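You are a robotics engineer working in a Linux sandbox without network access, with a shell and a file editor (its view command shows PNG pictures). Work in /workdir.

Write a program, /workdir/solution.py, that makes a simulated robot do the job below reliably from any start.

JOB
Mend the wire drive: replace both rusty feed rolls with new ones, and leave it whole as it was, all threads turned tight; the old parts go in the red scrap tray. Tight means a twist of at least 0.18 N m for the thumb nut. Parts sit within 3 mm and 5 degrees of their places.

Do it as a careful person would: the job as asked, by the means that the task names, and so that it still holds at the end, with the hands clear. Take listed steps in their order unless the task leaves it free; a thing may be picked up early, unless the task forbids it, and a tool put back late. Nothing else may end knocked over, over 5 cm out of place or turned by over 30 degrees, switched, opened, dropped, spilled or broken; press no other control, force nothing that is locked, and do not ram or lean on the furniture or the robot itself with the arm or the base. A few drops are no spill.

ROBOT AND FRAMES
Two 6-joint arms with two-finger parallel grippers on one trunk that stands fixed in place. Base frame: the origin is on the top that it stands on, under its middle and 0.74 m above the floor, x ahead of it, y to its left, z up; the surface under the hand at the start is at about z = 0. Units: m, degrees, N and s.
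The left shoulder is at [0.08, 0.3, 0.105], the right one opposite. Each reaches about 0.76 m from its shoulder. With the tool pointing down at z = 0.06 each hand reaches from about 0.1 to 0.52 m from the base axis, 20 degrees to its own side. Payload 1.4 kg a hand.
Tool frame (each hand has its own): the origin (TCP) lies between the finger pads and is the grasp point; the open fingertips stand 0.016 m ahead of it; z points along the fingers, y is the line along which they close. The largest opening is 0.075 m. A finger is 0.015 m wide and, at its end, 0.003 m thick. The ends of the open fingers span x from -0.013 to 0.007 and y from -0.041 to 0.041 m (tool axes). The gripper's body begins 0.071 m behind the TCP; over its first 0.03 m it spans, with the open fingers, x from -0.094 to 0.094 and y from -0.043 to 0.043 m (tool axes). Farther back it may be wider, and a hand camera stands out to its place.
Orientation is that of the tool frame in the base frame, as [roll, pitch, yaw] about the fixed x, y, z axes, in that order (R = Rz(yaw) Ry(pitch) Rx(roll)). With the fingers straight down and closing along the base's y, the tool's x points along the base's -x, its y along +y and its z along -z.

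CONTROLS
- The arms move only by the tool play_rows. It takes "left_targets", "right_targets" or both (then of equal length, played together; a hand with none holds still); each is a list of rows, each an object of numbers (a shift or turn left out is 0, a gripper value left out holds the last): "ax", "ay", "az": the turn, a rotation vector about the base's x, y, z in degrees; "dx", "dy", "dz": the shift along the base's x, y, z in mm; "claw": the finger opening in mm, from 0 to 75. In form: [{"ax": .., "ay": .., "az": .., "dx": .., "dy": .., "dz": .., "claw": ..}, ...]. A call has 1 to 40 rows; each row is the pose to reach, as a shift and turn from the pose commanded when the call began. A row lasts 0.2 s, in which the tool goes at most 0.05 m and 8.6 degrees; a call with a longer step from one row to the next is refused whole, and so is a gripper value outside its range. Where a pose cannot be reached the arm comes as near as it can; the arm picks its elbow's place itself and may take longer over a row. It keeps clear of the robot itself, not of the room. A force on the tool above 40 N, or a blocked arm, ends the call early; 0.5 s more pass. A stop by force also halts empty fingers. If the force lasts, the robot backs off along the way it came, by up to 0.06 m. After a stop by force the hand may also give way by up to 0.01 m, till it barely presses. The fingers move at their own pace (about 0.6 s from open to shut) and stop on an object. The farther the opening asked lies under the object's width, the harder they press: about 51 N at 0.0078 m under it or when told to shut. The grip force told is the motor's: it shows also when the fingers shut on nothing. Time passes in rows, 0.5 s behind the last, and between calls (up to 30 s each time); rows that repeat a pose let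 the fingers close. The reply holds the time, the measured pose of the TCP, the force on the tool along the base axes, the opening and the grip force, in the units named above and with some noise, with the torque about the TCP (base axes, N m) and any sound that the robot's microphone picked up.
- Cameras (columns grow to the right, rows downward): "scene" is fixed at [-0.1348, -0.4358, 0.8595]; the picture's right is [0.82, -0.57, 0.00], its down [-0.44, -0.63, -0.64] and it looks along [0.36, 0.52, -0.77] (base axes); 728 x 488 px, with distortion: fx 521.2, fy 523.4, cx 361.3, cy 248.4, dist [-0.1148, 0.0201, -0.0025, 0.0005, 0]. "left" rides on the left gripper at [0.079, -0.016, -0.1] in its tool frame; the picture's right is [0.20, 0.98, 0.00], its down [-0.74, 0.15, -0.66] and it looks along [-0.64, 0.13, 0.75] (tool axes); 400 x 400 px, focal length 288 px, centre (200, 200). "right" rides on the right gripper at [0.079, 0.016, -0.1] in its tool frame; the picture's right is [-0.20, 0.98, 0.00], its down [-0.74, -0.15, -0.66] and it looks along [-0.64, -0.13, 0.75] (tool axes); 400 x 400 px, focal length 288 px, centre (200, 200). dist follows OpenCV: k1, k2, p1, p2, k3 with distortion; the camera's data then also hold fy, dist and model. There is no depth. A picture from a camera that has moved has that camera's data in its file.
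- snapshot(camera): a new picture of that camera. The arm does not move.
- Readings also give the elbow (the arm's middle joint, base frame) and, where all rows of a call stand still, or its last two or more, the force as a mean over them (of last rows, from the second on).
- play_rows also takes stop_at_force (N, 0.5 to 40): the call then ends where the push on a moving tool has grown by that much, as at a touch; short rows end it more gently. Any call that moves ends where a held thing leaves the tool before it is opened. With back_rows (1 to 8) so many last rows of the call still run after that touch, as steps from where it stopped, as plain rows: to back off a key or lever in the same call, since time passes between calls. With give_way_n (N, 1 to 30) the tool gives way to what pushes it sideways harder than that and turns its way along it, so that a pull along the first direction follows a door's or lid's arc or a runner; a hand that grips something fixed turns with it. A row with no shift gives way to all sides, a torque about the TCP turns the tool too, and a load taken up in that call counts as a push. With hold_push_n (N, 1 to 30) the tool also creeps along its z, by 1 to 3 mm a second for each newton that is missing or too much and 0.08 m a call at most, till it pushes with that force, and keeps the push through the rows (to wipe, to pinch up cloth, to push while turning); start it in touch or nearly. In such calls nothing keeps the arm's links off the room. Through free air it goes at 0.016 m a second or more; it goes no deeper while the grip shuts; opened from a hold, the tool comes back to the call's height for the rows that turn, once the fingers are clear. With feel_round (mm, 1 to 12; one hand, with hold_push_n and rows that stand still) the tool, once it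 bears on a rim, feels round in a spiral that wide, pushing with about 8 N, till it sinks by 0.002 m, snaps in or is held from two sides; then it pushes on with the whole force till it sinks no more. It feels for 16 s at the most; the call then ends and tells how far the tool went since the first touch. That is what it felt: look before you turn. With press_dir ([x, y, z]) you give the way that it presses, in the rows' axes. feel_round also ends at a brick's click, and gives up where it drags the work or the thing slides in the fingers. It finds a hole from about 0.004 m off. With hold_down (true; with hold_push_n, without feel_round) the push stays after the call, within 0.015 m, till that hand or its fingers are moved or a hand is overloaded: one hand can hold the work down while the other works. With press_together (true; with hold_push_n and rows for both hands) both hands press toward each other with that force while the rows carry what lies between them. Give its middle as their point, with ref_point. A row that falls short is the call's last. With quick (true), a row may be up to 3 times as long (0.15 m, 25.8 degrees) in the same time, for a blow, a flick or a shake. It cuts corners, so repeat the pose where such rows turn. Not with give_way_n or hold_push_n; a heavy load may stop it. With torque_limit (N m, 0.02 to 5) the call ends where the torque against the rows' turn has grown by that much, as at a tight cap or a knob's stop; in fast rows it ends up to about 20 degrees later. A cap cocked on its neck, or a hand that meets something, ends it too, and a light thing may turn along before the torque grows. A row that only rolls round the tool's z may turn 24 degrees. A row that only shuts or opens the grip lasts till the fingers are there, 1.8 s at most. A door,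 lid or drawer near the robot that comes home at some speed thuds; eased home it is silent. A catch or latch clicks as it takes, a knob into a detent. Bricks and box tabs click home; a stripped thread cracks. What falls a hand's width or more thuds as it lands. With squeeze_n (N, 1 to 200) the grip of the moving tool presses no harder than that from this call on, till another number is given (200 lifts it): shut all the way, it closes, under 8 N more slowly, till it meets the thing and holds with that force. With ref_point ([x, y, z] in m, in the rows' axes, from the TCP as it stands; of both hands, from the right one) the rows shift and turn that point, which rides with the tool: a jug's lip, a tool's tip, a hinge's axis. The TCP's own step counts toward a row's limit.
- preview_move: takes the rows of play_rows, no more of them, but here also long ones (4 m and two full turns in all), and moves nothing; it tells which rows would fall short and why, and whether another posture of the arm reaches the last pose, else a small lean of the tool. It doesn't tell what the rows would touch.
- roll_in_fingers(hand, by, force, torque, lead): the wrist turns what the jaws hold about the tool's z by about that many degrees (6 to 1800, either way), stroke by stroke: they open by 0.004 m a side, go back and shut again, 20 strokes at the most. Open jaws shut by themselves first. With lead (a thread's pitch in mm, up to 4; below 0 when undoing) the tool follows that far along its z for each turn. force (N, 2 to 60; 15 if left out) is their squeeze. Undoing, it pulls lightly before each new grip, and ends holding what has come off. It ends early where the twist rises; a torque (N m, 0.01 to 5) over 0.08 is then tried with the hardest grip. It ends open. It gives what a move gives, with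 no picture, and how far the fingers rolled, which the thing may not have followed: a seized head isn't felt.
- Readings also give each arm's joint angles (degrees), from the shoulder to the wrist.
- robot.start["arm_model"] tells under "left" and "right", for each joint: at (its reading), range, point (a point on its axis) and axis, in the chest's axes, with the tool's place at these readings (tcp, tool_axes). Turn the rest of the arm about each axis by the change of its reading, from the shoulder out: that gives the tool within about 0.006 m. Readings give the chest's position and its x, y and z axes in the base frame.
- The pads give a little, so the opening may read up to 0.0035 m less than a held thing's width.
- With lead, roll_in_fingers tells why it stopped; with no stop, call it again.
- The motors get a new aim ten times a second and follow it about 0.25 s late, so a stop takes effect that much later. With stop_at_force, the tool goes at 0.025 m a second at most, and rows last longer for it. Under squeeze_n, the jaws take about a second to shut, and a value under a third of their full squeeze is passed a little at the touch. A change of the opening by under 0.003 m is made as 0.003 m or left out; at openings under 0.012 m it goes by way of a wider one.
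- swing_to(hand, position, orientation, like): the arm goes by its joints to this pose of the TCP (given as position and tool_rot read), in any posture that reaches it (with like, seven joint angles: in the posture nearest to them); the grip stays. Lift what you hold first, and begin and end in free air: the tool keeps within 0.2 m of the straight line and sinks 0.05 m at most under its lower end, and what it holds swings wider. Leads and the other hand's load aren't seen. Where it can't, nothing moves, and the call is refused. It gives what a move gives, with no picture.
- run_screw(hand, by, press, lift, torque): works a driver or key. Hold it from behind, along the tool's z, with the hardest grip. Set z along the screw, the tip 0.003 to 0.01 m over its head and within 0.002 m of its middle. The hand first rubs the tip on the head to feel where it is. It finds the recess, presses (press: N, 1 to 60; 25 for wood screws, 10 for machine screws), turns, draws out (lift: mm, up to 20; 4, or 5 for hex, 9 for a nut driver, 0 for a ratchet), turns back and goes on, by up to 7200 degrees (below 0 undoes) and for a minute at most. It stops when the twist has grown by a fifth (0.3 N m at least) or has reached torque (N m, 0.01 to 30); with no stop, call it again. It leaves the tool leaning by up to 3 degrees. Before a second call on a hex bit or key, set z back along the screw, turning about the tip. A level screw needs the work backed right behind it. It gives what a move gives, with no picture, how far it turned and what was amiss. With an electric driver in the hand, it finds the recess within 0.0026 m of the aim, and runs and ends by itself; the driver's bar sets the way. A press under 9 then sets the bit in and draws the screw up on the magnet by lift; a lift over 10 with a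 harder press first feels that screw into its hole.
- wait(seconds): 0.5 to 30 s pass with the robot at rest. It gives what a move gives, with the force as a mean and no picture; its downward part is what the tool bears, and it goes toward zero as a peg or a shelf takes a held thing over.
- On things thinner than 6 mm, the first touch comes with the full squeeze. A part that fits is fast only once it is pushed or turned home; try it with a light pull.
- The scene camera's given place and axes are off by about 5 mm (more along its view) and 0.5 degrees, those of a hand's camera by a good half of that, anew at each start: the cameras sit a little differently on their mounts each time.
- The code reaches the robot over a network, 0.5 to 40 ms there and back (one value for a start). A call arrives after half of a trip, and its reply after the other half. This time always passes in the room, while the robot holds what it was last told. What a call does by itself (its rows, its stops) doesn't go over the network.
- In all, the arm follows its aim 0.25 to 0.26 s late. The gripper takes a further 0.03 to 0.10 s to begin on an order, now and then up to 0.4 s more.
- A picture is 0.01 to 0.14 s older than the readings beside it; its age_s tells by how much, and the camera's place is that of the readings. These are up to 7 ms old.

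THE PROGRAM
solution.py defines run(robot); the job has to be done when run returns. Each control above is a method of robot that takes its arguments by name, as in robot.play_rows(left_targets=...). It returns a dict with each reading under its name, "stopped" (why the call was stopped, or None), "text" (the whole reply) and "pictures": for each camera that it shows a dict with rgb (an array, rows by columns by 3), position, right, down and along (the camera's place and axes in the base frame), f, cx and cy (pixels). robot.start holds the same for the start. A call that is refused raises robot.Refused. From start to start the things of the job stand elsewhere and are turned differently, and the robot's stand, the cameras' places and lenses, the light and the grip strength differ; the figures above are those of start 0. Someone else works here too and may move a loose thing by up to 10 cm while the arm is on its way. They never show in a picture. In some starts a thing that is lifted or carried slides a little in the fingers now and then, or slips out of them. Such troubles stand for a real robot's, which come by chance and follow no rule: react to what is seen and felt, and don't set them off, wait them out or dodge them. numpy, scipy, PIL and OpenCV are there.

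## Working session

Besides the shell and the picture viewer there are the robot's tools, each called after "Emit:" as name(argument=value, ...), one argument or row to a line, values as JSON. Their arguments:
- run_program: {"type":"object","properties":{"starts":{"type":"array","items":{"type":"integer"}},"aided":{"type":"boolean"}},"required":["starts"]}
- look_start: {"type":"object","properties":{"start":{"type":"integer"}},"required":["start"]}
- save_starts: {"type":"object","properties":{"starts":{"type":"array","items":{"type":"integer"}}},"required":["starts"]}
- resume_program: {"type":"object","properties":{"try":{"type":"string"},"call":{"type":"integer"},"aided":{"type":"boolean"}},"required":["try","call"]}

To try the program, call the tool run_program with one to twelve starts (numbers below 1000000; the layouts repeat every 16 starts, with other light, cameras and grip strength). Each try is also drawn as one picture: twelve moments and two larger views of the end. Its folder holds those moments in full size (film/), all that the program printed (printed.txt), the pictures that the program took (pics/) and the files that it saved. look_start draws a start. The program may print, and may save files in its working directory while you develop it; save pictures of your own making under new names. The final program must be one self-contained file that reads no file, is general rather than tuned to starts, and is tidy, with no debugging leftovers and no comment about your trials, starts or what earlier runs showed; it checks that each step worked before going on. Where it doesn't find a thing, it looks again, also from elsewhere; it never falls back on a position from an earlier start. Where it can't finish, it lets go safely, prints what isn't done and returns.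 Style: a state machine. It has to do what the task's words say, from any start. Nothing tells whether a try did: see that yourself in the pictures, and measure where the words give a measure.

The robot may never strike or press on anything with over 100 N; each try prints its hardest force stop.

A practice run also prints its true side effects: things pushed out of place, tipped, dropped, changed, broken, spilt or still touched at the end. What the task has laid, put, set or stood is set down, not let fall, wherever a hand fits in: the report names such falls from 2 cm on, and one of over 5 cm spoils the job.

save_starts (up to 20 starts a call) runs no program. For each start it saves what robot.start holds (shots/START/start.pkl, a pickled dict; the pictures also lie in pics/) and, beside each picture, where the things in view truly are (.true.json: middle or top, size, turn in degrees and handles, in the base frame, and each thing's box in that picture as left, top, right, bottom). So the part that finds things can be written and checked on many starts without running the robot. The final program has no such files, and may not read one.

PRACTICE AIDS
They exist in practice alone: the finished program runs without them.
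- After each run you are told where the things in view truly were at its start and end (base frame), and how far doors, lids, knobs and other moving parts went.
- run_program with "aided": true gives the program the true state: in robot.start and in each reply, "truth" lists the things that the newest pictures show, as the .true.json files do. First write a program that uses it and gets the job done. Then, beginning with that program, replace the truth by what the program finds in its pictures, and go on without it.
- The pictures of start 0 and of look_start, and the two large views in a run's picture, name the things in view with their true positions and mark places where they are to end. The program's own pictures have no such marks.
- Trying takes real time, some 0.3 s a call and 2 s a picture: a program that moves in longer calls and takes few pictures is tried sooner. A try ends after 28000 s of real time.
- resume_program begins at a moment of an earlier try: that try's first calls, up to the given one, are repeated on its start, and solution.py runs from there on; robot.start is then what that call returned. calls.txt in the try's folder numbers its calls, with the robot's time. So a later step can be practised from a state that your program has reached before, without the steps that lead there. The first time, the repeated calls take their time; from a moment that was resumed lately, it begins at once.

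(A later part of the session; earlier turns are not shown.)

```bash
cd /workdir; cat src/50_world.py src/55_hands.py
```

```text
# ---------------------------------------------------------------------------
# What is known of the workplace
# ---------------------------------------------------------------------------

class Thing:
    """A thing sits on one of its seats, lies loose (at T), is held by an arm, or is missing."""

    def __init__(self, kind, seat=None):
        self.kind, self.seat, self.T = kind, seat, None
        self.rise = 0.0
        self.last_seen = None
        self.tried = []
        self.in_view = False
        self.fast = seat is not None

    @property
    def on_drive(self):
        return shifted(self.kind.seats[self.seat], max(self.rise, 0.0) * UP)


class Cell:
    """The arms and the things, kept up to date by every picture of a hand camera."""

    def __init__(self, robot):
        self.robot = robot
        self.arms = [Arm(robot, side) for side in ("left", "right")]
        self.calibration = Calibration(self.arms)
        self.things = [Thing(kind, seat) for kind in (GUARD, NUT, OLD_ROLL) for seat in range(len(kind.seats))]
        self.things += [Thing(kind) for kind in (NEW_ROLL, NEW_ROLL, TRAY, BOARD)]
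        self.glimpses = []

    @property
    def drive(self):
        return self.calibration.drive

    @property
    def furniture(self):
        return MAST + [disc(*arm.foot[:2] / MM, 50, 0, 350, BLACK) for arm in self.arms]

    def all(self, *kinds):
        return [thing for thing in self.things if thing.kind in kinds]

    def pose_of(self, thing):
        for arm in self.arms:
            if arm.held is thing:
                return arm.pose @ inv(arm.grip)
        if thing.seat is not None and self.drive is not None:
            return self.drive @ thing.on_drive
        return thing.T

    def resting(self, thing):
        """The thing's pose, raised out of whatever it seems to be sunk into."""
        T = self.pose_of(thing)
        if thing.seat is not None:
            return T
        if thing.kind.radius > 0.03:
            T = pose(T[:3, 3], turn_z(heading(T[:3, 0])))
        under = [s for other in self.all(TRAY, BOARD) if other is not thing and other.T is not None
                 for s in placed(other.kind.solids, other.T)]
        support = 0.02 - cast(under + [BENCH], flat(T[:3, 3]) + 0.02 * UP, -UP[None])[0][0]
        return shifted(T, max(0.0, min(support, 0.013) - T[2, 3], -apply(T, thing.kind.hull)[:, 2].min()) * UP)

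    def missing(self, *kinds):
        return [thing for thing in self.all(*kinds) if self.pose_of(thing) is None]

    def solids(self, but=(), drive=True):
        solids = placed(DRIVE, self.drive) if drive and self.drive is not None else []
        for thing in self.things:
            if thing not in but and self.pose_of(thing) is not None:
                solids += placed(thing.kind.solids, self.pose_of(thing))
        return solids

    def obstacles(self, but=()):
        """Till the drive is found, the whole bench is taken to be as high as the drive."""
        bench = BENCH if self.drive is not None else BENCH.moved(pose(0.155 * UP))
        return self.solids([*but] + [arm.held for arm in self.arms]) + self.furniture + [bench]

    def behind(self, points):
        """How far points reach into the room behind the drive, which is not surveyed and so is shunned."""
        x, y, z = np.moveaxis(points - (self.drive[:3, 3] if self.drive is not None else [0.2, 0, 0]), -1, 0)
        return np.maximum(np.minimum(x - 0.4 * z - 0.16, 0.38 - np.abs(y)).max(-1), 0)

    def rate(self, arm, goals, opening, but=(), margin=0.0):
        """The cost of tool poses among all that is known."""
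        goals, hull = np.asarray(goals), hand_hull(arm.mount, opening)
        return rate(arm, goals, hull, self.obstacles(but), margin) + self.behind(apply_all(goals, hull)) / 0.02

    # Pictures

    def visible(self, arm, picture, points, but=()):
        """Which of the points the picture shows, unhidden and from near enough."""
        camera = arm.camera
        seen = apply(inv(camera), points)
        depth = cast(self.solids(but), camera[:3, 3], points - camera[:3, 3])[0]
        near = (seen[:, 2] > 0.03) & (np.linalg.norm(seen, axis=1) < 0.45)
        return picture.shows(picture.project(seen)) & near & (depth > 0.98)

    def fit(self, arm, picture, solids, T, cov, others, searches=1):
        """Fits solids that are thought to lie at T; the others may hide them."""
        to_camera = inv(arm.camera)
        hiding = [s for s in placed(others, to_camera, 0.0)
                  if np.linalg.norm(s.frame[:2, 3]) - s.frame[2, 3] < 1.5 * np.linalg.norm(s.size)]
        FITS[:] = [(solids, to_camera @ T, cov, hiding, searches)]  # DBG
        return fit_pose(picture, solids, to_camera @ T, cov, hiding, searches)

    def look(self, arm):
        """Takes a picture and brings everything in it up to date."""
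        picture = arm.picture()
        self.calibration.fade(arm)
        if self.drive is None:
            self.notice_drive(arm, picture)
        if self.drive is not None:
            if arm.held:
                self.measure_grip(arm, picture)
            self.measure_drive(arm, picture)
            for thing in self.things:
                if thing.T is not None:
                    self.follow(arm, picture, thing)
            for kind in (GUARD, TRAY, BOARD, NEW_ROLL, OLD_ROLL, NUT):
                if self.missing(kind):
                    self.notice(arm, picture, kind)
        return picture

    def assembly(self):
        seated = [thing for thing in self.things if thing.seat is not None]
        return seated, DRIVE + [s for t in seated for s in placed(t.kind.solids, t.on_drive)]

    def notice_drive(self, arm, picture):
        solids = self.assembly()[1]
        top = pose((GUARD_SEAT * MM + GUARD.top) * UP)
        for T in patches(picture, arm.camera, GUARD, top[2, 3])[:2]:
            guesses = [pose(flat(T[:3, 3]), T[:3, :3] @ turn_z(flip)) for flip in (0, 180)]
            fit = max((self.fit(arm, picture, solids, guess, spread(12, 5, top), [], 3) for guess in guesses),
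                      key=lambda f: f.count)
            note("notice drive", T[:3, 3] / MM, "%.2f %.0f" % (fit.agreement, fit.count))  # DBG
            if fit.agreement > 0.68 and fit.count > 150:
                seen = arm.camera @ fit.T
                self.calibration.suppose(pose(flat(seen[:3, 3]), turn_z(heading(seen[:3, 0]))),
                                         spread(np.array([100, 100, 1.5]), np.array([0.1, 0.1, 20])))
                self.calibration.learn(arm, fit)
                return
            self.glimpses.append((GUARD, apply(T, GUARD.top * UP)))

    def measure_drive(self, arm, picture):
        seated, solids = self.assembly()
        arm.sees_drive = False
        marks = np.array([s.frame[:3, 3] for s in placed(solids, self.drive)])
        if self.visible(arm, picture, marks + 0.03 * UP, self.things).sum() < 4:
            return
        cov = self.calibration.expect(arm)[1] + spread(1, 0.3, inv(self.drive) @ arm.pose)
        fit = self.fit(arm, picture, solids, self.drive, cov, self.solids(seated, drive=False),
                       3 if np.trace(cov[3:, 3:]) > np.radians(2) ** 2 else 1)
        before = inv(self.drive) @ arm.pose  # DBG
        if fit.agreement > 0.6 and fit.count > 40:
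            self.calibration.learn(arm, fit)
            arm.sees_drive = True
        note("drive %.2f %.0f" % (fit.agreement, fit.count), "jump", mmdeg(unsmall(inv(before) @ inv(self.drive) @ arm.pose)))  # DBG
        keep(arm, picture, "drive", solids, fit)  # DBG

    def measure_grip(self, arm, picture):
        thing = arm.held
        cov = spread(np.array([3, 0.7, 3]), np.array([1.5, 6, 2]), arm.grip @ pose(PINCH))
        fit = self.fit(arm, picture, thing.kind.solids, self.pose_of(thing), cov, self.solids([thing]))
        thing.in_view = fit.agreement > 0.55
        note("grip %.2f %.0f" % (fit.agreement, fit.count), mmdeg(unsmall(inv(arm.grip @ pose(PINCH)) @ arm.grip @ arm.mount @ fit.T @ arm.grip @ pose(PINCH))))  # DBG
        keep(arm, picture, "grip", thing.kind.solids, fit)  # DBG
        if thing.in_view:
            arm.grip = inv(arm.mount @ fit.T)

    def locate(self, arm, picture, thing, T, doubt):
        """The thing's pose near T, or None.  It lies level unless the picture clearly says otherwise."""
        kind, others = thing.kind, self.solids([thing])
        level = pose(T[:3, 3], turn_z(heading(T[:3, 0])))
        middle = pose(kind.top / 2 * UP)
        shift = np.array([doubt, doubt, 6])
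        best = self.fit(arm, picture, kind.solids, level, spread(shift, np.array([1, 1, 5]), middle), others, 2)
        if kind.radius < 0.03:
            for guess in (T, arm.camera @ best.T):
                fit = self.fit(arm, picture, kind.solids, guess, spread(shift, np.array([15, 15, 1]), middle), others)
                if fit.agreement > best.agreement + 0.05 and angle_between((arm.camera @ fit.T)[:3, 2], UP) > 7:
                    best = fit
        note("locate", kind.name, "%.2f %.0f" % (best.agreement, best.count), against_truth(self, kind, arm.camera @ best.T))  # DBG
        keep(arm, picture, kind.name, kind.solids, best)  # DBG
        return arm.camera @ best.T if best.agreement > (0.6 if thing.T is None else 0.55) and best.count > 10 else None

    def follow(self, arm, picture, thing):
        """Measures a loose thing anew.  It counts as missing if its place is in plain view and bare."""
        points = apply(thing.T, thing.kind.hull)
        shown = self.visible(arm, picture, points + 2 * MM * UP, [thing]).mean()
        T = self.locate(arm, picture, thing, thing.T, 8) if shown > 0.4 else None
        thing.in_view = T is not None
        if thing.in_view:
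            thing.T = T
        elif shown > 0.8 and np.linalg.norm(thing.T[:3, 3] - arm.camera[:3, 3]) < 0.3:
            thing.last_seen, thing.T = thing.T, None

    def is_new(self, kind, point):
        """Whether a thing seen there is neither a known one nor a part of the robot."""
        known = [self.pose_of(thing) for thing in self.all(kind)]
        return (all(T is None or gap(T[:3, 3], point) > 1.5 * kind.radius for T in known)
                and all(s.distance(point + 0.01 * UP) > 0 for s in self.furniture))

    def notice(self, arm, picture, kind):
        for T in patches(picture, arm.camera, kind, kind.top)[:4]:
            missing, top = self.missing(kind), apply(T, kind.top * UP)
            if missing and self.is_new(kind, T[:3, 3]) and self.visible(arm, picture, top[None], self.all(TRAY, BOARD))[0]:
                if kind is GUARD and T[:3, 0] @ missing[0].last_seen[:3, 0] < 0:
                    T = T @ pose(axes=turn_z(180))
                T = self.locate(arm, picture, missing[0], T, 10)
                if T is None:
                    self.glimpses.append((kind, top))
                elif self.is_new(kind, T[:3, 3]):
                    missing[0].T, missing[0].in_view = T, True

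    def overview(self, kind, height):
        """Where the scene camera shows something of the kind's colour and size."""
        picture = Picture(self.robot.snapshot(camera="scene")["pictures"]["scene"])
        return [apply(T, kind.top * UP) for T in patches(picture, picture.given, kind, height)[:4]]


# ---------------------------------------------------------------------------
# Moving about, searching, taking and setting down
# ---------------------------------------------------------------------------

GRID = np.array([(x, y, 0.0) for x in np.arange(0.06, 0.53, 0.04) for y in np.arange(-0.6, 0.61, 0.04)])
OPEN = 0.075
SQUEEZE = 50


class Hands:
    """Works with one arm at a time; the other rests aside."""

    def __init__(self, cell):
        self.cell = cell
        self.working = None

    def rest_pose(self, arm):
        yaw = 45 * np.sign(arm.foot[1])
        return pose(arm.foot + turn_z(yaw) @ [0.28, 0, 0.22], downward(yaw, 20))

    def rest(self):
        if self.working:
            self.travel(self.working, self.rest_pose(self.working))
        self.working = None

    def travel(self, arm, goal, opening=None):
        if self.working is not arm:
            self.rest()
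        self.working = arm
        arm.forget_aim()
        hull = hand_hull(arm.mount, max(arm.width, opening or 0))
        if arm.held:
            hull = np.vstack([hull, apply(inv(arm.grip), arm.held.kind.hull)])
        end, aside = arm.solve([goal, self.rest_pose(arm)], arm.chain.home)[0]
        for stops in ([arm.posture, end], [arm.posture, aside, end]):
            legs = [find_way(arm, a, b, hull, self.cell.obstacles()) for a, b in zip(stops, stops[1:])]
            if all(leg is not None for leg in legs):
                return arm.play(np.vstack(legs), claw=opening)
        raise Trouble("there is no free way for the %s hand" % arm.side)

    # Searching

    def view(self, point, arms=None, but=(), side=None):
        """Looks at a point, toward the heading side if one is given.  Gives the arm and its picture."""
        best = (np.inf, None, None)
        for arm in arms or self.cell.arms:
            goals, costs = [], []
            for yaw, lean, distance in itertools.product(range(0, 360, 20), (-15, 0, 15, 30), (0.2, 0.25, 0.32)):
                axes = downward(yaw, lean)
                ray = axes @ arm.mount[:3, :3] @ unit(np.array([0, -0.3, 1]))
                goals.append(pose(point - distance * ray - axes @ arm.mount[:3, 3], axes))
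                costs.append(8 * distance + lean / 40 + (0 if side is None else abs(wrap(yaw - side)) / 20))
            goals = np.array(goals)
            eyes = (goals @ arm.mount)[:, :3, 3]
            hidden = cast(self.cell.solids(but), point + 0.01 * UP, eyes - point)[0] < 1
            costs = np.array(costs) + 5 * hidden + 0.5 * (arm is not self.working)
            costs += self.cell.rate(arm, goals, OPEN, margin=0.02) + np.where(goals[:, 2, 3] < 0.075, np.inf, 0)
            if costs.min() < best[0]:
                best = (costs.min(), arm, goals[costs.argmin()])
        if best[1] is None:
            return None, None
        self.travel(best[1], best[2], None if best[1].held else OPEN)
        return best[1], self.cell.look(best[1])

    def search(self, kind, height, near, is_found):
        """Looks wherever the kind's colour has shown, then all over the bench from the point near outward."""
        cell = self.cell
        self.rest()
        hints, tried = cell.overview(kind, height), []
        unseen = np.array(sorted(GRID + height * UP, key=lambda point: gap(point, near)))
        unseen = unseen[np.all([s.distance(unseen) > 0 for s in cell.obstacles()[:-1]], axis=0)]
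        cell.glimpses = []
        while len(unseen):
            hints = [point for seen, point in cell.glimpses if seen is kind] + hints
            hints = [p for p in hints if cell.is_new(kind, p) and all(gap(p, q) > 0.02 for q in tried)]
            cell.glimpses = []
            point, unseen = (hints[0], unseen) if hints else (unseen[0], unseen[1:])
            tried.append(point)
            note("search", kind.name, point / MM, len(hints), len(unseen))  # DBG
            arm, picture = self.view(point)
            if is_found():
                return
            if arm and len(unseen):
                around = [[dx, dy, 0] for dx in (-0.02, 0.02) for dy in (-0.02, 0.02)]
                unseen = unseen[~np.all([cell.visible(arm, picture, unseen + d) for d in around], axis=0)]
        raise Trouble("the %s is nowhere to be seen" % kind.name)

    # Taking

    def choose_grip(self, thing, use):
        """The best arm and grip for a thing; use(arm, lean) is the cost of what it is taken for.

        Grips from which the camera can't see the thing, and those tried in vain, are shunned.
        """
        cell, kind, T = self.cell, thing.kind, self.cell.resting(thing)
        top = apply(T, (kind.hull[:, 2].max() + 1 * MM) * UP)
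        best = (np.inf, None, None)
        for arm, lean in itertools.product(cell.arms, kind.leans):
            later = use(arm, lean)
            if later < best[0]:
                grips = np.array([grasp(kind, yaw, lean) for yaw in kind.yaws])
                goals = T @ grips
                costs = later + abs(lean - 10) / 50 + cell.rate(arm, goals, kind.opening, [thing])
                costs += 3 * (cast(cell.solids([thing]), top, (goals @ arm.mount)[:, :3, 3] + 0.03 * UP - top)[0] < 1)
                for hand, goal in thing.tried:
                    costs += 4 * (hand is arm) * np.exp(-np.linalg.norm((goals - goal) * [1.5, 1.5, 1.5, 30], axis=(1, 2)) ** 2)
                if costs.min() < best[0]:
                    best = (costs.min(), arm, grips[costs.argmin()])
                    chosen = (arm.side, lean, kind.yaws[costs.argmin()])  # DBG
        note("grip for", kind.name, best[0], best[1] and chosen)  # DBG
        return best[1:]

    def hover(self, arm, where, height, tolerance):
        """Brings the tool to that height over where(), looking and correcting till it is there."""
        for _ in range(5):
            arm.line(shifted(where(), height * UP))
            arm.steady(tolerance / 2)
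            self.cell.look(arm)
            error = where()[:3, 3] + height * UP - arm.pose[:3, 3]
            note("hover error", error / MM, angle_between(where()[:3, 2], arm.pose[:3, 2]))  # DBG
            if np.linalg.norm(error * [1, 1, 0.5]) < tolerance:
                return
        if np.linalg.norm(error * [1, 1, 0.5]) > 2 * tolerance:
            raise Trouble("the %s hand does not get to its place" % arm.side)

    def reach_for(self, thing, arm, grip):
        """Brings the open fingers round a thing."""
        cell, kind = self.cell, thing.kind
        first = cell.pose_of(thing)
        thing.tried.append((arm, first @ grip))

        def where():
            T = cell.pose_of(thing)
            if T is None or gap(T[:3, 3], first[:3, 3]) > 0.015:
                raise Trouble("the %s is not where it was" % kind.name)
            if kind is not GUARD:
                T = pose(T[:3, 3], turn_between(first[:3, 2], T[:3, 2]) @ first[:3, :3])
            return T @ grip

        clear = kind.hull[:, 2].max() - kind.tips_at + 6 * MM
        self.travel(arm, shifted(first @ grip, (clear + 0.025) * UP), OPEN)
        cell.look(arm)
        goal = shifted(where(), cell.resting(thing)[:3, 3] - cell.pose_of(thing)[:3, 3])
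        if not (thing.in_view if thing.seat is None else arm.sees_drive):
            raise Trouble("the %s can't be made out" % kind.name)
        if clearance(goal[None], hand_hull(arm.mount, kind.opening), cell.obstacles([thing]))[0][0] < -1 * MM:
            raise Trouble("there is less room round the %s than it seemed" % kind.name)
        arm.stay(claw=kind.opening)
        self.hover(arm, where, clear, 1.5 * MM)
        arm.line(where(), 0.008)
        note("down lag", arm.lag / MM)  # DBG
        if arm.lag[2] > 6 * MM:
            raise Trouble("the fingers do not get down beside the %s" % kind.name)
        arm.steady(1 * MM, 1 * MM, 3)

    def close_on(self, arm, thing):
        arm.stay(claw=0, squeeze_n=SQUEEZE)
        arm.stay(2)
        if not arm.holds(thing.kind):
            note("width", arm.width)  # DBG
            raise Trouble("the fingers did not get the %s" % thing.kind.name)

    def comes_off(self, arm):
        """Pulls lightly on the gripped part.  If it stays, the pull is taken off again."""
        level = arm.pose[2, 3]
        arm.shift(9 * MM * UP)
        note("pull from z %.1f" % (level / MM), "rose %.1f" % ((arm.pose[2, 3] - level) / MM), "lag", arm.lag / MM, arm.width)  # DBG
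        if arm.pose[2, 3] - level > 2.5 * MM:
            return True
        arm.shift(-9 * MM * UP)
        return False

    def lift(self, arm, thing, height, grip):
        """Lifts the gripped thing straight up.  A round thing's frame is turned to face the hand."""
        yaw = min(thing.kind.yaws, key=lambda yaw: abs(wrap(heading(grip[:3, 1]) - 90 - yaw)))
        arm.held, arm.grip = thing, pose(axes=turn_z(-yaw)) @ grip
        thing.seat, thing.T, thing.fast, thing.rise, thing.tried = None, None, False, 0.0, []
        arm.shift(height * UP, 0.004)
        note("lifted lag", arm.lag / MM, arm.width)  # DBG
        self.cell.look(arm)

    def take(self, thing, use):
        """Takes a thing with a grip that suits its use.  If none does, it is first laid where one will."""
        for _ in range(3):
            arm, grip = self.choose_grip(thing, use)
            direct = arm is not None
            if not direct:
                arm, grip = self.choose_grip(thing, lambda arm, lean: 0.0)
            if arm is None:
                break
            self.reach_for(thing, arm, grip)
            self.close_on(arm, thing)
            height = thing.kind.entry + 0.025 if thing.seat is not None else 0.03
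            self.lift(arm, thing, height, inv(self.cell.pose_of(thing)) @ arm.pose)
            if direct:
                return arm
            self.park(arm, use)
            if thing.T is None:
                break
        raise Trouble("no hand can get at the %s" % thing.kind.name)

    def back_off(self, arm):
        """Draws the hand up out of trouble, with its part if it still has that and the part comes free."""
        cell, thing = self.cell, arm.held
        T, arm.held = thing and cell.pose_of(thing), None
        arm.relax()
        if thing:
            arm.stay(3, claw=0)
            seats = [k for k, seat in enumerate(thing.kind.seats)
                     if np.linalg.norm((cell.drive @ seat - T)[:3, 3] * [1, 1, 0.4]) < 6 * MM]
            if not arm.holds(thing.kind):
                thing.last_seen = T
            elif seats and not self.comes_off(arm):
                thing.seat, thing.rise = seats[0], T[2, 3] - (cell.drive @ thing.kind.seats[seats[0]])[2, 3]
            else:
                arm.held = thing
        if not arm.held:
            arm.stay(claw=min(arm.width + 14 * MM, OPEN))
        arm.shift(np.clip(0.2 - arm.pose[2, 3], 0.0, 0.04) * UP)
        cell.look(arm)

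    # Setting down

    def placing(self, arm, kind, grip, T, but=(), yaws=None):
        """The cost of the best turn in which a thing can be brought to T, and that turn."""
        turns = [pose(axes=turn_z(yaw)) for yaw in yaws or kind.yaws]
        costs = self.cell.rate(arm, [T @ Z @ grip for Z in turns], kind.opening, but)
        return costs.min(), turns[costs.argmin()]

    def lower(self, arm, depth, press=3 * MM, step=3 * MM):
        """Goes down till the tool trails its aim by press more than in free air.  False if it met nothing."""
        floor, free = arm.pose[2, 3] - depth, np.inf
        while arm.pose[2, 3] > floor:
            arm.shift(-step * UP)
            note("lower z %.1f" % (arm.pose[2, 3] / MM), "lag", arm.lag / MM, "F", arm.reply[arm.side + "_contact_force"])  # DBG
            free = min(free, arm.lag[2])
            if arm.lag[2] - free > press:
                return True
            if arm.lag[2] - free < 1 * MM:
                arm.correct(0.5 * MM, np.inf)
        return False

    def open_up(self, arm, kind):
        arm.stay(claw=kind.opening)
        arm.shift((kind.hull[:, 2].max() - kind.tips_at + 0.015) * UP)

    def let_go(self, arm, seat=None):
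        """Takes the pressure off, opens the fingers and draws them up."""
        thing, T = arm.held, self.cell.pose_of(arm.held)
        arm.relax()
        thing.seat, thing.T = seat, T if seat is None else None
        arm.held = None
        self.open_up(arm, thing.kind)

    def set_down(self, arm, where):
        """Sets the held thing down at the pose where()."""
        self.travel(arm, shifted(where() @ arm.grip, 0.04 * UP))
        self.cell.look(arm)
        arm.line(shifted(where() @ arm.grip, 0.01 * UP))
        arm.steady(2 * MM)
        if not self.lower(arm, 0.025):
            raise Trouble("there is nothing to set the %s on" % arm.held.kind.name)
        note("set down at", self.cell.pose_of(arm.held)[:3, 3] / MM)  # DBG
        self.let_go(arm)
        self.cell.look(arm)

    def free_places(self, arm, kind):
        """Poses on the bench where a thing would lie free, x away from the arm, and the cost of each."""
        cell = self.cell
        spots = np.vstack([GRID, GRID + [0.02, 0.02, 0]])
        places = np.array([pose(spot, turn_z(heading(spot - arm.foot) + off))
                           for spot in spots if gap(spot, arm.foot) < 0.55 for off in (-70, -35, 0, 35, 70)])
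        points = apply_all(places, kind.outline)
        room = np.min([s.distance(points).min(1) for s in cell.obstacles()[:-1]], axis=0)
        inside = np.minimum(0.6 - np.abs(points[..., 1]), np.minimum(points[..., 0] - 0.1, 0.5 - points[..., 0])).min(1)
        free = (room > 0.012) & (inside > 0) & (cell.behind(points) == 0)
        return places[free], 4 * np.exp(-room[free] / 0.035) + np.exp(-inside[free] / 0.04)

    def park(self, arm, use):
        """Sets the held thing down on a free spot from where it can be taken for its use."""
        cell, kind = self.cell, arm.held.kind
        places, costs = self.free_places(arm, kind)
        costs += cell.rate(arm, places @ arm.grip, kind.opening, margin=-3 * MM)
        fetchers = [(hand, lean, use(hand, lean)) for hand, lean in itertools.product(cell.arms, kind.leans)]
        fetchers = [fetcher for fetcher in fetchers if fetcher[2] < np.inf]
        reach = [np.linalg.norm(places[:, :3, 3] - hand.foot, axis=1) for hand, _, _ in fetchers]
        best = np.argsort(costs + (np.min(reach + [np.ones(len(places))], axis=0) / 0.4) ** 6)[:200]
        places, costs, fetching = places[best], costs[best], np.full(len(best), np.inf)
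        for hand, lean, later in fetchers:
            turns = [0 if hand is arm or kind is GUARD else heading(T[:3, 3] - hand.foot) - heading(T[:3, 0])
                     for T in places]
            goals = [T @ grasp(kind, yaw, lean) for T, yaw in zip(places, turns)]
            fetching = np.minimum(fetching, later + cell.rate(hand, goals, kind.opening))
        costs += fetching
        if costs.min(initial=np.inf) == np.inf:
            raise Trouble("there is no free spot for the %s" % kind.name)
        place = places[costs.argmin()]
        note("park", kind.name, place[:3, 3] / MM, heading(place[:3, 0]), costs.min())  # DBG

        def where():
            if min(s.distance(apply(place, kind.outline)).min() for s in cell.obstacles()[:-1]) < 4 * MM:
                raise Trouble("the spot for the %s is not free" % kind.name)
            return place

        self.set_down(arm, where)
```

```bash
cd /workdir; cat src/58_fit.py src/60_job.py; cat dev/dbg.py
```

```text
# ---------------------------------------------------------------------------
# Work on the drive
# ---------------------------------------------------------------------------

PITCH = 1.25 * MM
THREAD = 6 * MM
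# How far the tool may be sent beyond what it presses on: with these soft arms, some 30 N.
HARDEST = 42 * MM
# The twist of a nut (N m, beyond the wrist's friction): the one aimed at, and the least that will do.
FIRM, TIGHT = 0.36, 0.27


class Fitter(Hands):
    """Puts parts on their seats and turns the nuts."""

    def seating(self, kind, seat):
        """The cost of each way to grip a part that is to go on that seat."""
        T = self.cell.drive @ kind.seats[seat]
        but = [thing for thing in self.cell.all(kind) if thing.seat == seat]
        if kind is NUT:
            turner = self.stroke(seat)[0]
            return lambda arm, lean: 0.0 if arm is turner and not lean else np.inf
        return lambda arm, lean: self.placing(arm, kind, grasp(kind, 0, lean), T, but)[0]

    def line_up(self, arm, seat, yaws=None):
        """Brings the held part just over its pin.  Gives where(), the tool's pose with the part seated."""
        cell, kind = self.cell, arm.held.kind
        Z = self.placing(arm, kind, arm.grip, cell.drive @ kind.seats[seat], yaws=yaws)[1]

        def where():
            return cell.drive @ kind.seats[seat] @ Z @ arm.grip

        self.travel(arm, shifted(where(), (kind.entry + 0.025) * UP))
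        cell.look(arm)
        if not (arm.sees_drive and arm.held.in_view):
            raise Trouble("the %s can't be made out beside its seat" % kind.name)
        self.hover(arm, where, kind.entry + 4 * MM, 0.8 * MM)
        return where

    def rub(self, arm, radius, spin):
        """Moves the tool round a small level circle, and turns it to and fro by spin."""
        start = arm.goal
        axis = apply(start, PINCH)
        arm.follow([shifted(turned_about(start, axis, turn_z(spin * np.sin(np.radians(a)))), turn_z(1.25 * a) @ [radius, 0, 0])
                    for a in range(30, 361, 30)] + [start])

    def slide_on(self, arm, where):
        """Lowers the held part down its pin to within a little of its seat, rubbing it round where it catches."""
        kind = arm.held.kind
        near = 4 * MM if kind is GUARD else 1.2 * MM
        self.lower(arm, 0.04, 5 * MM, 2 * MM)
        for radius in np.array([2, 3, 3, 4, 4, 5, 6]) * MM:
            note("left", (arm.pose[:3, 3] - where()[:3, 3]) / MM)  # DBG
            if arm.pose[2, 3] - where()[2, 3] < near:
                return
            begun = arm.pose[2, 3] - where()[2, 3] < kind.entry - 4 * MM
            arm.shift((arm.lag[2] - (11 if begun else 6) * MM) * UP)
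            self.rub(arm, radius, 1.5 if kind is GUARD else 8)
            if arm.lag[2] < (9 if begun else 4.5) * MM:
                arm.relax()
                self.lower(arm, 0.04, 5 * MM, 2 * MM)
            self.cell.look(arm)
        raise Trouble("the %s does not go down on its seat" % kind.name)

    def snap_home(self, arm):
        """Presses ever harder till the latch is heard to take."""
        arm.heard.clear()
        while not arm.heard & {"snap", "click"}:
            if arm.lag[2] > HARDEST:
                raise Trouble("the guard does not click home")
            arm.shift(-2.5 * MM * UP)
        note("snapped at lag", arm.lag / MM, arm.reply[arm.side + "_contact_force"])  # DBG

    def put_on(self, arm, seat):
        """Puts the held roll or guard on its seat."""
        thing = arm.held
        self.slide_on(arm, self.line_up(arm, seat))
        if thing.kind is GUARD:
            self.snap_home(arm)
        self.let_go(arm, seat)
        thing.fast = True
        self.cell.look(arm)

    # Nuts

    def stroke(self, seat):
        """The arm that turns the nut on that seat, and its yaws at the clockwise and the other end."""
        point = apply(self.cell.drive @ NUT.seats[seat] @ grasp(NUT, 0, 0), PINCH) + THREAD * UP
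        yaws, options = np.arange(-100, 101, 5), []
        for arm in self.cell.arms:
            miss = arm.solve([arm.upright(point, yaw) for yaw in yaws], arm.chain.home)[1]
            for first, last in itertools.combinations(range(len(yaws)), 2):
                cost = miss[first:last + 1].max() / 0.003 + 100 / (yaws[last] - yaws[first]) + gap(arm.foot, point)
                options.append((cost, arm, yaws[first], yaws[last]))
        return min(options, key=lambda option: option[0])[1:]

    def on_seat(self, arm, seat, yaw):
        """An arm's yaw at a nut's seat, as a turn in the frame of that seat."""
        T = self.cell.drive @ NUT.seats[seat]
        return heading(T[:3, 3] - arm.foot) + yaw - heading(T[:3, 0])

    def turn_back(self, arm, yaw):
        """Opens the fingers and turns the wrist back, centring it on the stud as the last stroke felt it."""
        arm.shift(0.4 * flat(arm.lag), claw=NUT.opening)
        arm.twist(yaw)
        arm.steady(1 * MM, 1 * MM, 3)

    def unscrew(self, nut):
        """Undoes the nut stroke by stroke, till it follows a light pull.  It ends in the hand."""
        arm, low, high = self.stroke(nut.seat)
        note("stroke", arm.side, low, high)  # DBG
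        self.reach_for(nut, arm, grasp(NUT, self.on_seat(arm, nut.seat, low), 0))
        nut.fast = False
        for _ in range(8 * 360 // (high - low)):
            self.close_on(arm, nut)
            arm.twist(high, PITCH)
            nut.rise = min(THREAD, nut.rise + PITCH * (high - low) / 360)
            if self.comes_off(arm):
                self.lift(arm, nut, 0.02, grasp(NUT, 0, 0))
                return arm
            self.turn_back(arm, low)
        raise Trouble("a thumb nut does not come off")

    def screw_on(self, arm, seat):
        """Starts the held nut on its thread; a light pull tells whether it has caught."""
        nut = arm.held
        _, low, high = self.stroke(seat)
        for _ in range(3):
            self.line_up(arm, seat, [self.on_seat(arm, seat, high)])
            self.lower(arm, 0.012, 4 * MM, 2 * MM)
            arm.twist(low, PITCH, torque_limit=0.25)
            arm.relax()
            if not self.comes_off(arm):
                self.let_go(arm, seat)
                nut.rise = THREAD - PITCH * (high - low) / 360
                return
            arm.shift(0.015 * UP)
        raise Trouble("a thumb nut does not catch its thread")

    def twist_on(self, arm, low, friction):
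        """Turns the gripped nut on in small steps.  Gives the greatest twist felt at two steps running."""
        twists, borne = [0.0], 0.0
        nut_truth(arm)  # DBG
        while len(twists) < 24 and borne < FIRM and arm.yaw_of(arm.goal) > low + 3:
            arm.twist(arm.yaw_of(arm.goal) - 3, PITCH, 3)
            twists.append(arm.torque[2] - friction)
            borne = max(borne, min(twists[-2:]))
        note("twists", (np.array(twists) * 100).astype(int), "friction %.2f" % friction)  # DBG
        nut_truth(arm)  # DBG
        return borne

    def tighten(self, nut):
        """Runs the nut down stroke by stroke, and turns it on till the wrist feels a firm twist."""
        arm, low, high = self.stroke(nut.seat)
        self.reach_for(nut, arm, grasp(NUT, self.on_seat(arm, nut.seat, high), 0))
        arm.twist(high - 6, step=3)
        frictions = [arm.torque[2]]
        for _ in range(9 * 360 // (high - low)):
            self.close_on(arm, nut)
            first = arm.yaw_of(arm.pose)
            arm.twist(low, PITCH * (nut.rise > 0), torque_limit=0.25)
            nut.rise -= PITCH * (first - arm.yaw_of(arm.pose)) / 360
            note("down stroke rise %.1f" % (nut.rise / MM), "lag", arm.lag / MM, arm.torque, arm.width)  # DBG
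            if not arm.reply["stopped"]:
                frictions.append(arm.torque[2])
            elif self.twist_on(arm, low, np.median(frictions)) > TIGHT:
                arm.relax()
                self.open_up(arm, NUT)
                if nut.rise > THREAD / 2:
                    self.unscrew(nut)
                    raise Trouble("a thumb nut jammed on its thread")
                nut.rise, nut.fast = 0.0, True
                return
            self.turn_back(arm, high)
        raise Trouble("a thumb nut does not come tight")


# ---------------------------------------------------------------------------
# The job
# ---------------------------------------------------------------------------

class State(enum.Enum):
    PREPARE = enum.auto()
    FIND_DRIVE = enum.auto()
    FIND_PARTS = enum.auto()
    GUARD_OFF = enum.auto()
    NUT_OFF = enum.auto()
    SCRAP_ROLL = enum.auto()
    ROLL_ON = enum.auto()
    NUT_ON = enum.auto()
    TIGHTEN = enum.auto()
    GUARD_ON = enum.auto()
    INSPECT = enum.auto()
    RECOVER = enum.auto()
    PUT_ASIDE = enum.auto()
    GIVE_UP = enum.auto()
    DONE = enum.auto()


class Job:
    """The state machine.  Each state is the method of its name, and gives the next state."""

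    TRIES = 8

    def __init__(self, robot):
        self.robot = robot
        self.cell = Cell(robot)
        self.hands = Fitter(self.cell)
        self.guard, self.tray = self.cell.all(GUARD, TRAY)
        self.troubles = dict.fromkeys(State, 0)
        self.state = State.PREPARE

    def run(self):
        while self.state is not State.DONE:
            checkpoint(self)  # DBG
            try:
                self.state = getattr(self, self.state.name.lower())()
            except (Trouble, self.robot.Refused) as trouble:
                print("%s: %s" % (self.state.name, trouble))
                note("TROUBLE", self.state.name, trouble)  # DBG
                self.troubles[self.state] += 1
                self.state = State.RECOVER if self.troubles[self.state] < self.TRIES else State.GIVE_UP

    def seated(self, kind):
        return {thing.seat: thing for thing in self.cell.all(kind) if thing.seat is not None}

    def loose(self, kind):
        return [thing for thing in self.cell.all(kind) if thing.seat is None]

    def slack(self, kind):
        return [thing for thing in self.seated(kind).values() if not thing.fast]

    def is_scrapped(self, roll):
        if roll.T is None or self.tray.T is None:
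            return False
        return (np.abs(apply(inv(self.tray.T), roll.T[:3, 3])) < [0.045, 0.065, 0.03]).all()

    def next_step(self):
        cell = self.cell
        if cell.drive is None:
            return State.FIND_DRIVE
        if cell.missing(GUARD, NUT, OLD_ROLL, NEW_ROLL, TRAY):
            return State.FIND_PARTS
        if any(arm.held for arm in cell.arms):
            return State.PUT_ASIDE
        if self.seated(OLD_ROLL) and self.seated(GUARD):
            return State.GUARD_OFF
        if set(self.seated(NUT)) & set(self.seated(OLD_ROLL)):
            return State.NUT_OFF
        if not all(self.is_scrapped(roll) for roll in cell.all(OLD_ROLL)):
            return State.SCRAP_ROLL
        if self.loose(NEW_ROLL) or self.slack(NEW_ROLL):
            return State.ROLL_ON
        if self.slack(NUT):
            return State.TIGHTEN
        if self.loose(NUT):
            return State.NUT_ON
        return State.INSPECT if self.guard.fast else State.GUARD_ON

    def prepare(self):
        for arm in self.cell.arms:
            mount, agreement = measure_mount(Picture(self.robot.start["pictures"][arm.side]), arm.side, arm.width)
            if agreement > 0.5:
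                arm.mount = mount
        return State.FIND_DRIVE

    def find_drive(self):
        cell, hands = self.cell, self.hands
        for arm in cell.arms:
            hands.travel(arm, hands.rest_pose(arm))
        hands.search(GUARD, GUARD_SEAT * MM + GUARD.top, [0.25, 0], lambda: cell.drive is not None)
        for arm in sorted(cell.arms, key=lambda arm: arm is not hands.working):
            middle = apply(cell.drive, [0.02, 0, 0.1])
            for off in (0, 50, -50):
                hands.view(middle, [arm], [self.guard], heading(middle - arm.foot) + off)
        return self.next_step()

    def find_parts(self):
        cell = self.cell
        thing = cell.missing(GUARD, NUT, OLD_ROLL, NEW_ROLL, TRAY)[-1]
        near = cell.drive if thing.last_seen is None else thing.last_seen
        count = len(cell.missing(thing.kind))
        self.hands.search(thing.kind, thing.kind.top, near[:3, 3], lambda: len(cell.missing(thing.kind)) < count)
        return self.next_step()

    def guard_off(self):
        use = self.hands.seating(GUARD, 0)
        self.hands.park(self.hands.take(self.guard, use), use)
        return self.next_step()

    def nut_off(self):
        seat = min(set(self.seated(NUT)) & set(self.seated(OLD_ROLL)))
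        arm = self.hands.unscrew(self.seated(NUT)[seat])
        self.hands.park(arm, self.hands.seating(NUT, seat))
        return self.next_step()

    def scrap_roll(self):
        cell, hands, tray = self.cell, self.hands, self.tray
        roll = min((roll for roll in cell.all(OLD_ROLL) if not self.is_scrapped(roll)), key=lambda roll: roll.seat is not None)
        others = [other.T[:3, 3] for other in cell.all(OLD_ROLL) if self.is_scrapped(other)]
        spot = max((pose([0, y, 0.004]) for y in (-0.03, 0.03)),
                   key=lambda T: sum(gap((tray.T @ T)[:3, 3], other) for other in others))
        place = cell.resting(tray) @ spot
        arm = hands.take(roll, lambda arm, lean: hands.placing(arm, OLD_ROLL, grasp(OLD_ROLL, 0, lean), place)[0])
        Z = hands.placing(arm, OLD_ROLL, arm.grip, place)[1]

        def where():
            if tray.T is None or gap((tray.T @ spot)[:3, 3], place[:3, 3]) > 0.02:
                raise Trouble("the scrap tray is not where it was")
            return tray.T @ spot @ Z

        hands.set_down(arm, where)
        return self.next_step()

    def roll_on(self):
        hands = self.hands
        roll = (self.slack(NEW_ROLL) + self.loose(NEW_ROLL))[0]
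        free = {0, 1} - set(self.seated(NEW_ROLL))
        seat = roll.seat if roll.seat is not None else min(free)
        hands.put_on(hands.take(roll, hands.seating(NEW_ROLL, seat)), seat)
        return self.next_step()

    def nut_on(self):
        hands = self.hands
        seat = min({0, 1} - set(self.seated(NUT)))
        foot = hands.stroke(seat)[0].foot
        nut = min(self.loose(NUT), key=lambda nut: gap(nut.T[:3, 3], foot))
        hands.screw_on(hands.take(nut, hands.seating(NUT, seat)), seat)
        return self.next_step()

    def tighten(self):
        self.hands.tighten(self.slack(NUT)[0])
        return self.next_step()

    def guard_on(self):
        self.hands.put_on(self.hands.take(self.guard, self.hands.seating(GUARD, 0)), 0)
        return self.next_step()

    def inspect(self):
        self.hands.view(self.tray.T[:3, 3], but=[self.tray] + self.cell.all(OLD_ROLL))
        if self.next_step() is not State.INSPECT:
            raise Trouble("the scrap is not as it was left")
        self.hands.rest()
        print("done: both rolls are replaced, both nuts tight, the guard clicked home, the old rolls in the tray")
        return State.DONE

    def recover(self):
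        if self.hands.working:
            self.hands.back_off(self.hands.working)
        return self.next_step()

    def put_aside(self):
        arm = next(arm for arm in self.cell.arms if arm.held)
        self.hands.park(arm, lambda hand, lean: 0.0 if hand is arm else np.inf)
        return self.next_step()

    def give_up(self):
        for step in (self.recover, self.put_aside, self.hands.rest):
            try:
                step()
            except (Trouble, StopIteration, self.robot.Refused):
                pass
        print("not done")
        return State.DONE


def run(robot):
    Job(robot).run()
import pickle, os, time, glob, traceback
np.set_printoptions(precision=1,suppress=True,linewidth=200)
ROWS={}; KEPT=[]; SPY=[None]
def mmdeg(v): return np.array(v)*np.r_[[1e3]*3,[57.296]*3]
def note(*a):
    s='#%d '%SPY[0].n+' '.join(str(x) for x in a)
    with open('notes.txt','a') as f: f.write(s+'\n')
def keep(arm,picture,tag,solids,fit):
    KEPT.append(dict(n=SPY[0].n,side=arm.side,tag=tag,T=fit.T,info=fit.info,joints=arm.joints,ag=fit.agreement,count=fit.count,camera=arm.camera,mount=arm.mount,width=arm.width,held=arm.held and arm.held.kind.name,args=[[plain(s) for s in FITS[0][0]],FITS[0][1],FITS[0][2],[plain(s) for s in FITS[0][3]],FITS[0][4]]))
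FITS=[]
def plain(s): return (s.is_box,s.frame,s.size,s.material,s.weight)
NAMES={'guard':'roll guard','rusty roll':'rusty feed roll','new roll':'new feed roll','thumb nut':'thumb nut','scrap tray':'red scrap tray','peg board':'peg board'}
def against_truth(cell,kind,T):
    c=apply(T,[0,0,kind.hull[:,2].max()/2]); s='at %s tilt %.0f'%(c*1e3,angle_between(T[:3,2],UP))
    ts=[t for t in SPY[0].truth if t['name']==NAMES[kind.name] and 'centre' in t]
    if ts:
        t=min(ts,key=lambda t:gap(t['centre'],c)); s+=' err %s t%d'%((c-t['centre'])*1e3,t['tilt'])
    return s
def nut_truth(arm):
    if SPY[0].truth:
        arm.picture(); note('nut truth',[(t['centre'][2],t['yaw']) for t in SPY[0].truth if t['name']=='thumb nut' and gap(t['centre'],arm.pose[:3,3])<0.03],'yaw %.0f'%arm.yaw_of(arm.pose))
class Spy:
    def __init__(s,robot):
        s.r=robot; s.start=robot.start; s.Refused=robot.Refused; s.last=robot.start; s.n=0; s.truth=robot.start.get('truth',[]); SPY[0]=s
    def __getstate__(s): return {'n':s.n}
    def _c(s,name,**k):
        r=getattr(s.r,name)(**k); s.n+=1
        if name!='snapshot':
            s.last=r
            for side in ('left','right'):
                if side+'_targets' in k:
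                    rows=k[side+'_targets']
                    with open('moves.txt','a') as f: f.write('#%d %s %d rows to %s | p %s j %s w %.1f F %s M %s\n'%(s.n,side[0],len(rows),np.array(list(rows[-1].values())),np.array(r[side+'_position'])*1e3,np.delete(r[side+'_joint angles'],2),r[side+'_width']*1e3,r[side+'_contact_force'],r[side+'_torque']))
                    ROWS[s.n]=rows
            ex=[l for l in r['text'].split('\n') if l and not l.startswith(('left_','right_','chest','t:','truth')) and 'joints allow' not in l]
            ex=[e for e in ex if not e.startswith('stops so far')]
            if ex: note('TXT',[e[:200] for e in ex])
        if 'truth' in r: s.truth=r['truth']
        return r
    def play_rows(s,**k): return s._c('play_rows',**k)
    def snapshot(s,**k): return s._c('snapshot',**k)
    def wait(s,**k): return s._c('wait',**k)
KINDS={k.name:k for k in (GUARD,OLD_ROLL,NEW_ROLL,NUT,TRAY,BOARD)}
class Pk(pickle.Pickler):
    def persistent_id(s,o):
        if isinstance(o,Kind): return ('kind',o.name)
        if isinstance(o,Spy): return ('spy',)
        if isinstance(o,State): return ('state',o.name)
        if isinstance(o,type) and globals().get(o.__name__) is o: return ('class',o.__name__)
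class Upk(pickle.Unpickler):
    def persistent_load(s,p): return {'kind':lambda:KINDS[p[1]],'spy':lambda:SPY[0],'state':lambda:State[p[1]],'class':lambda:globals()[p[1]]}[p[0]]()
def checkpoint(job):
    note('STATE',job.state.name,'t=%.0f'%SPY[0].last['t'],'cpu=%.0f'%time.process_time())
    for a in job.cell.arms: a.reply={k:v for k,v in a.reply.items() if k!='pictures'}
    with open('ck_%d.pkl'%SPY[0].n,'wb') as f: Pk(f).dump((SPY[0].last['t'],SPY[0].n,job))
def restore(robot):
    best=None
    for f in glob.glob('/workdir/runs/*/ck_*.pkl'):
        try: t,n,job=Upk(open(f,'rb')).load()
        except Exception as e: continue
        a=job.hands.working or job.cell.arms[0]
        d=np.abs(np.array(a.reply[a.side+'_position'])-robot.start[a.side+'_position']).max()+abs(t-robot.start['t'])*1e-4
        if best is None or d<best[0]: best=(d,f,n,job)
    print('restored',best[:3]); robot.n=best[2]
    return best[3]
def run(robot):
    robot=Spy(robot)
    try:
        job=restore(robot) if robot.start['t']>0.5 else Job(robot)
        (globals().get('experiment') or Job.run)(job)
    except Exception: print(traceback.format_exc()[-1500:])
    finally: pickle.dump(KEPT,open('kept.pkl','wb')); pickle.dump(ROWS,open('rows.pkl','wb'))
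```

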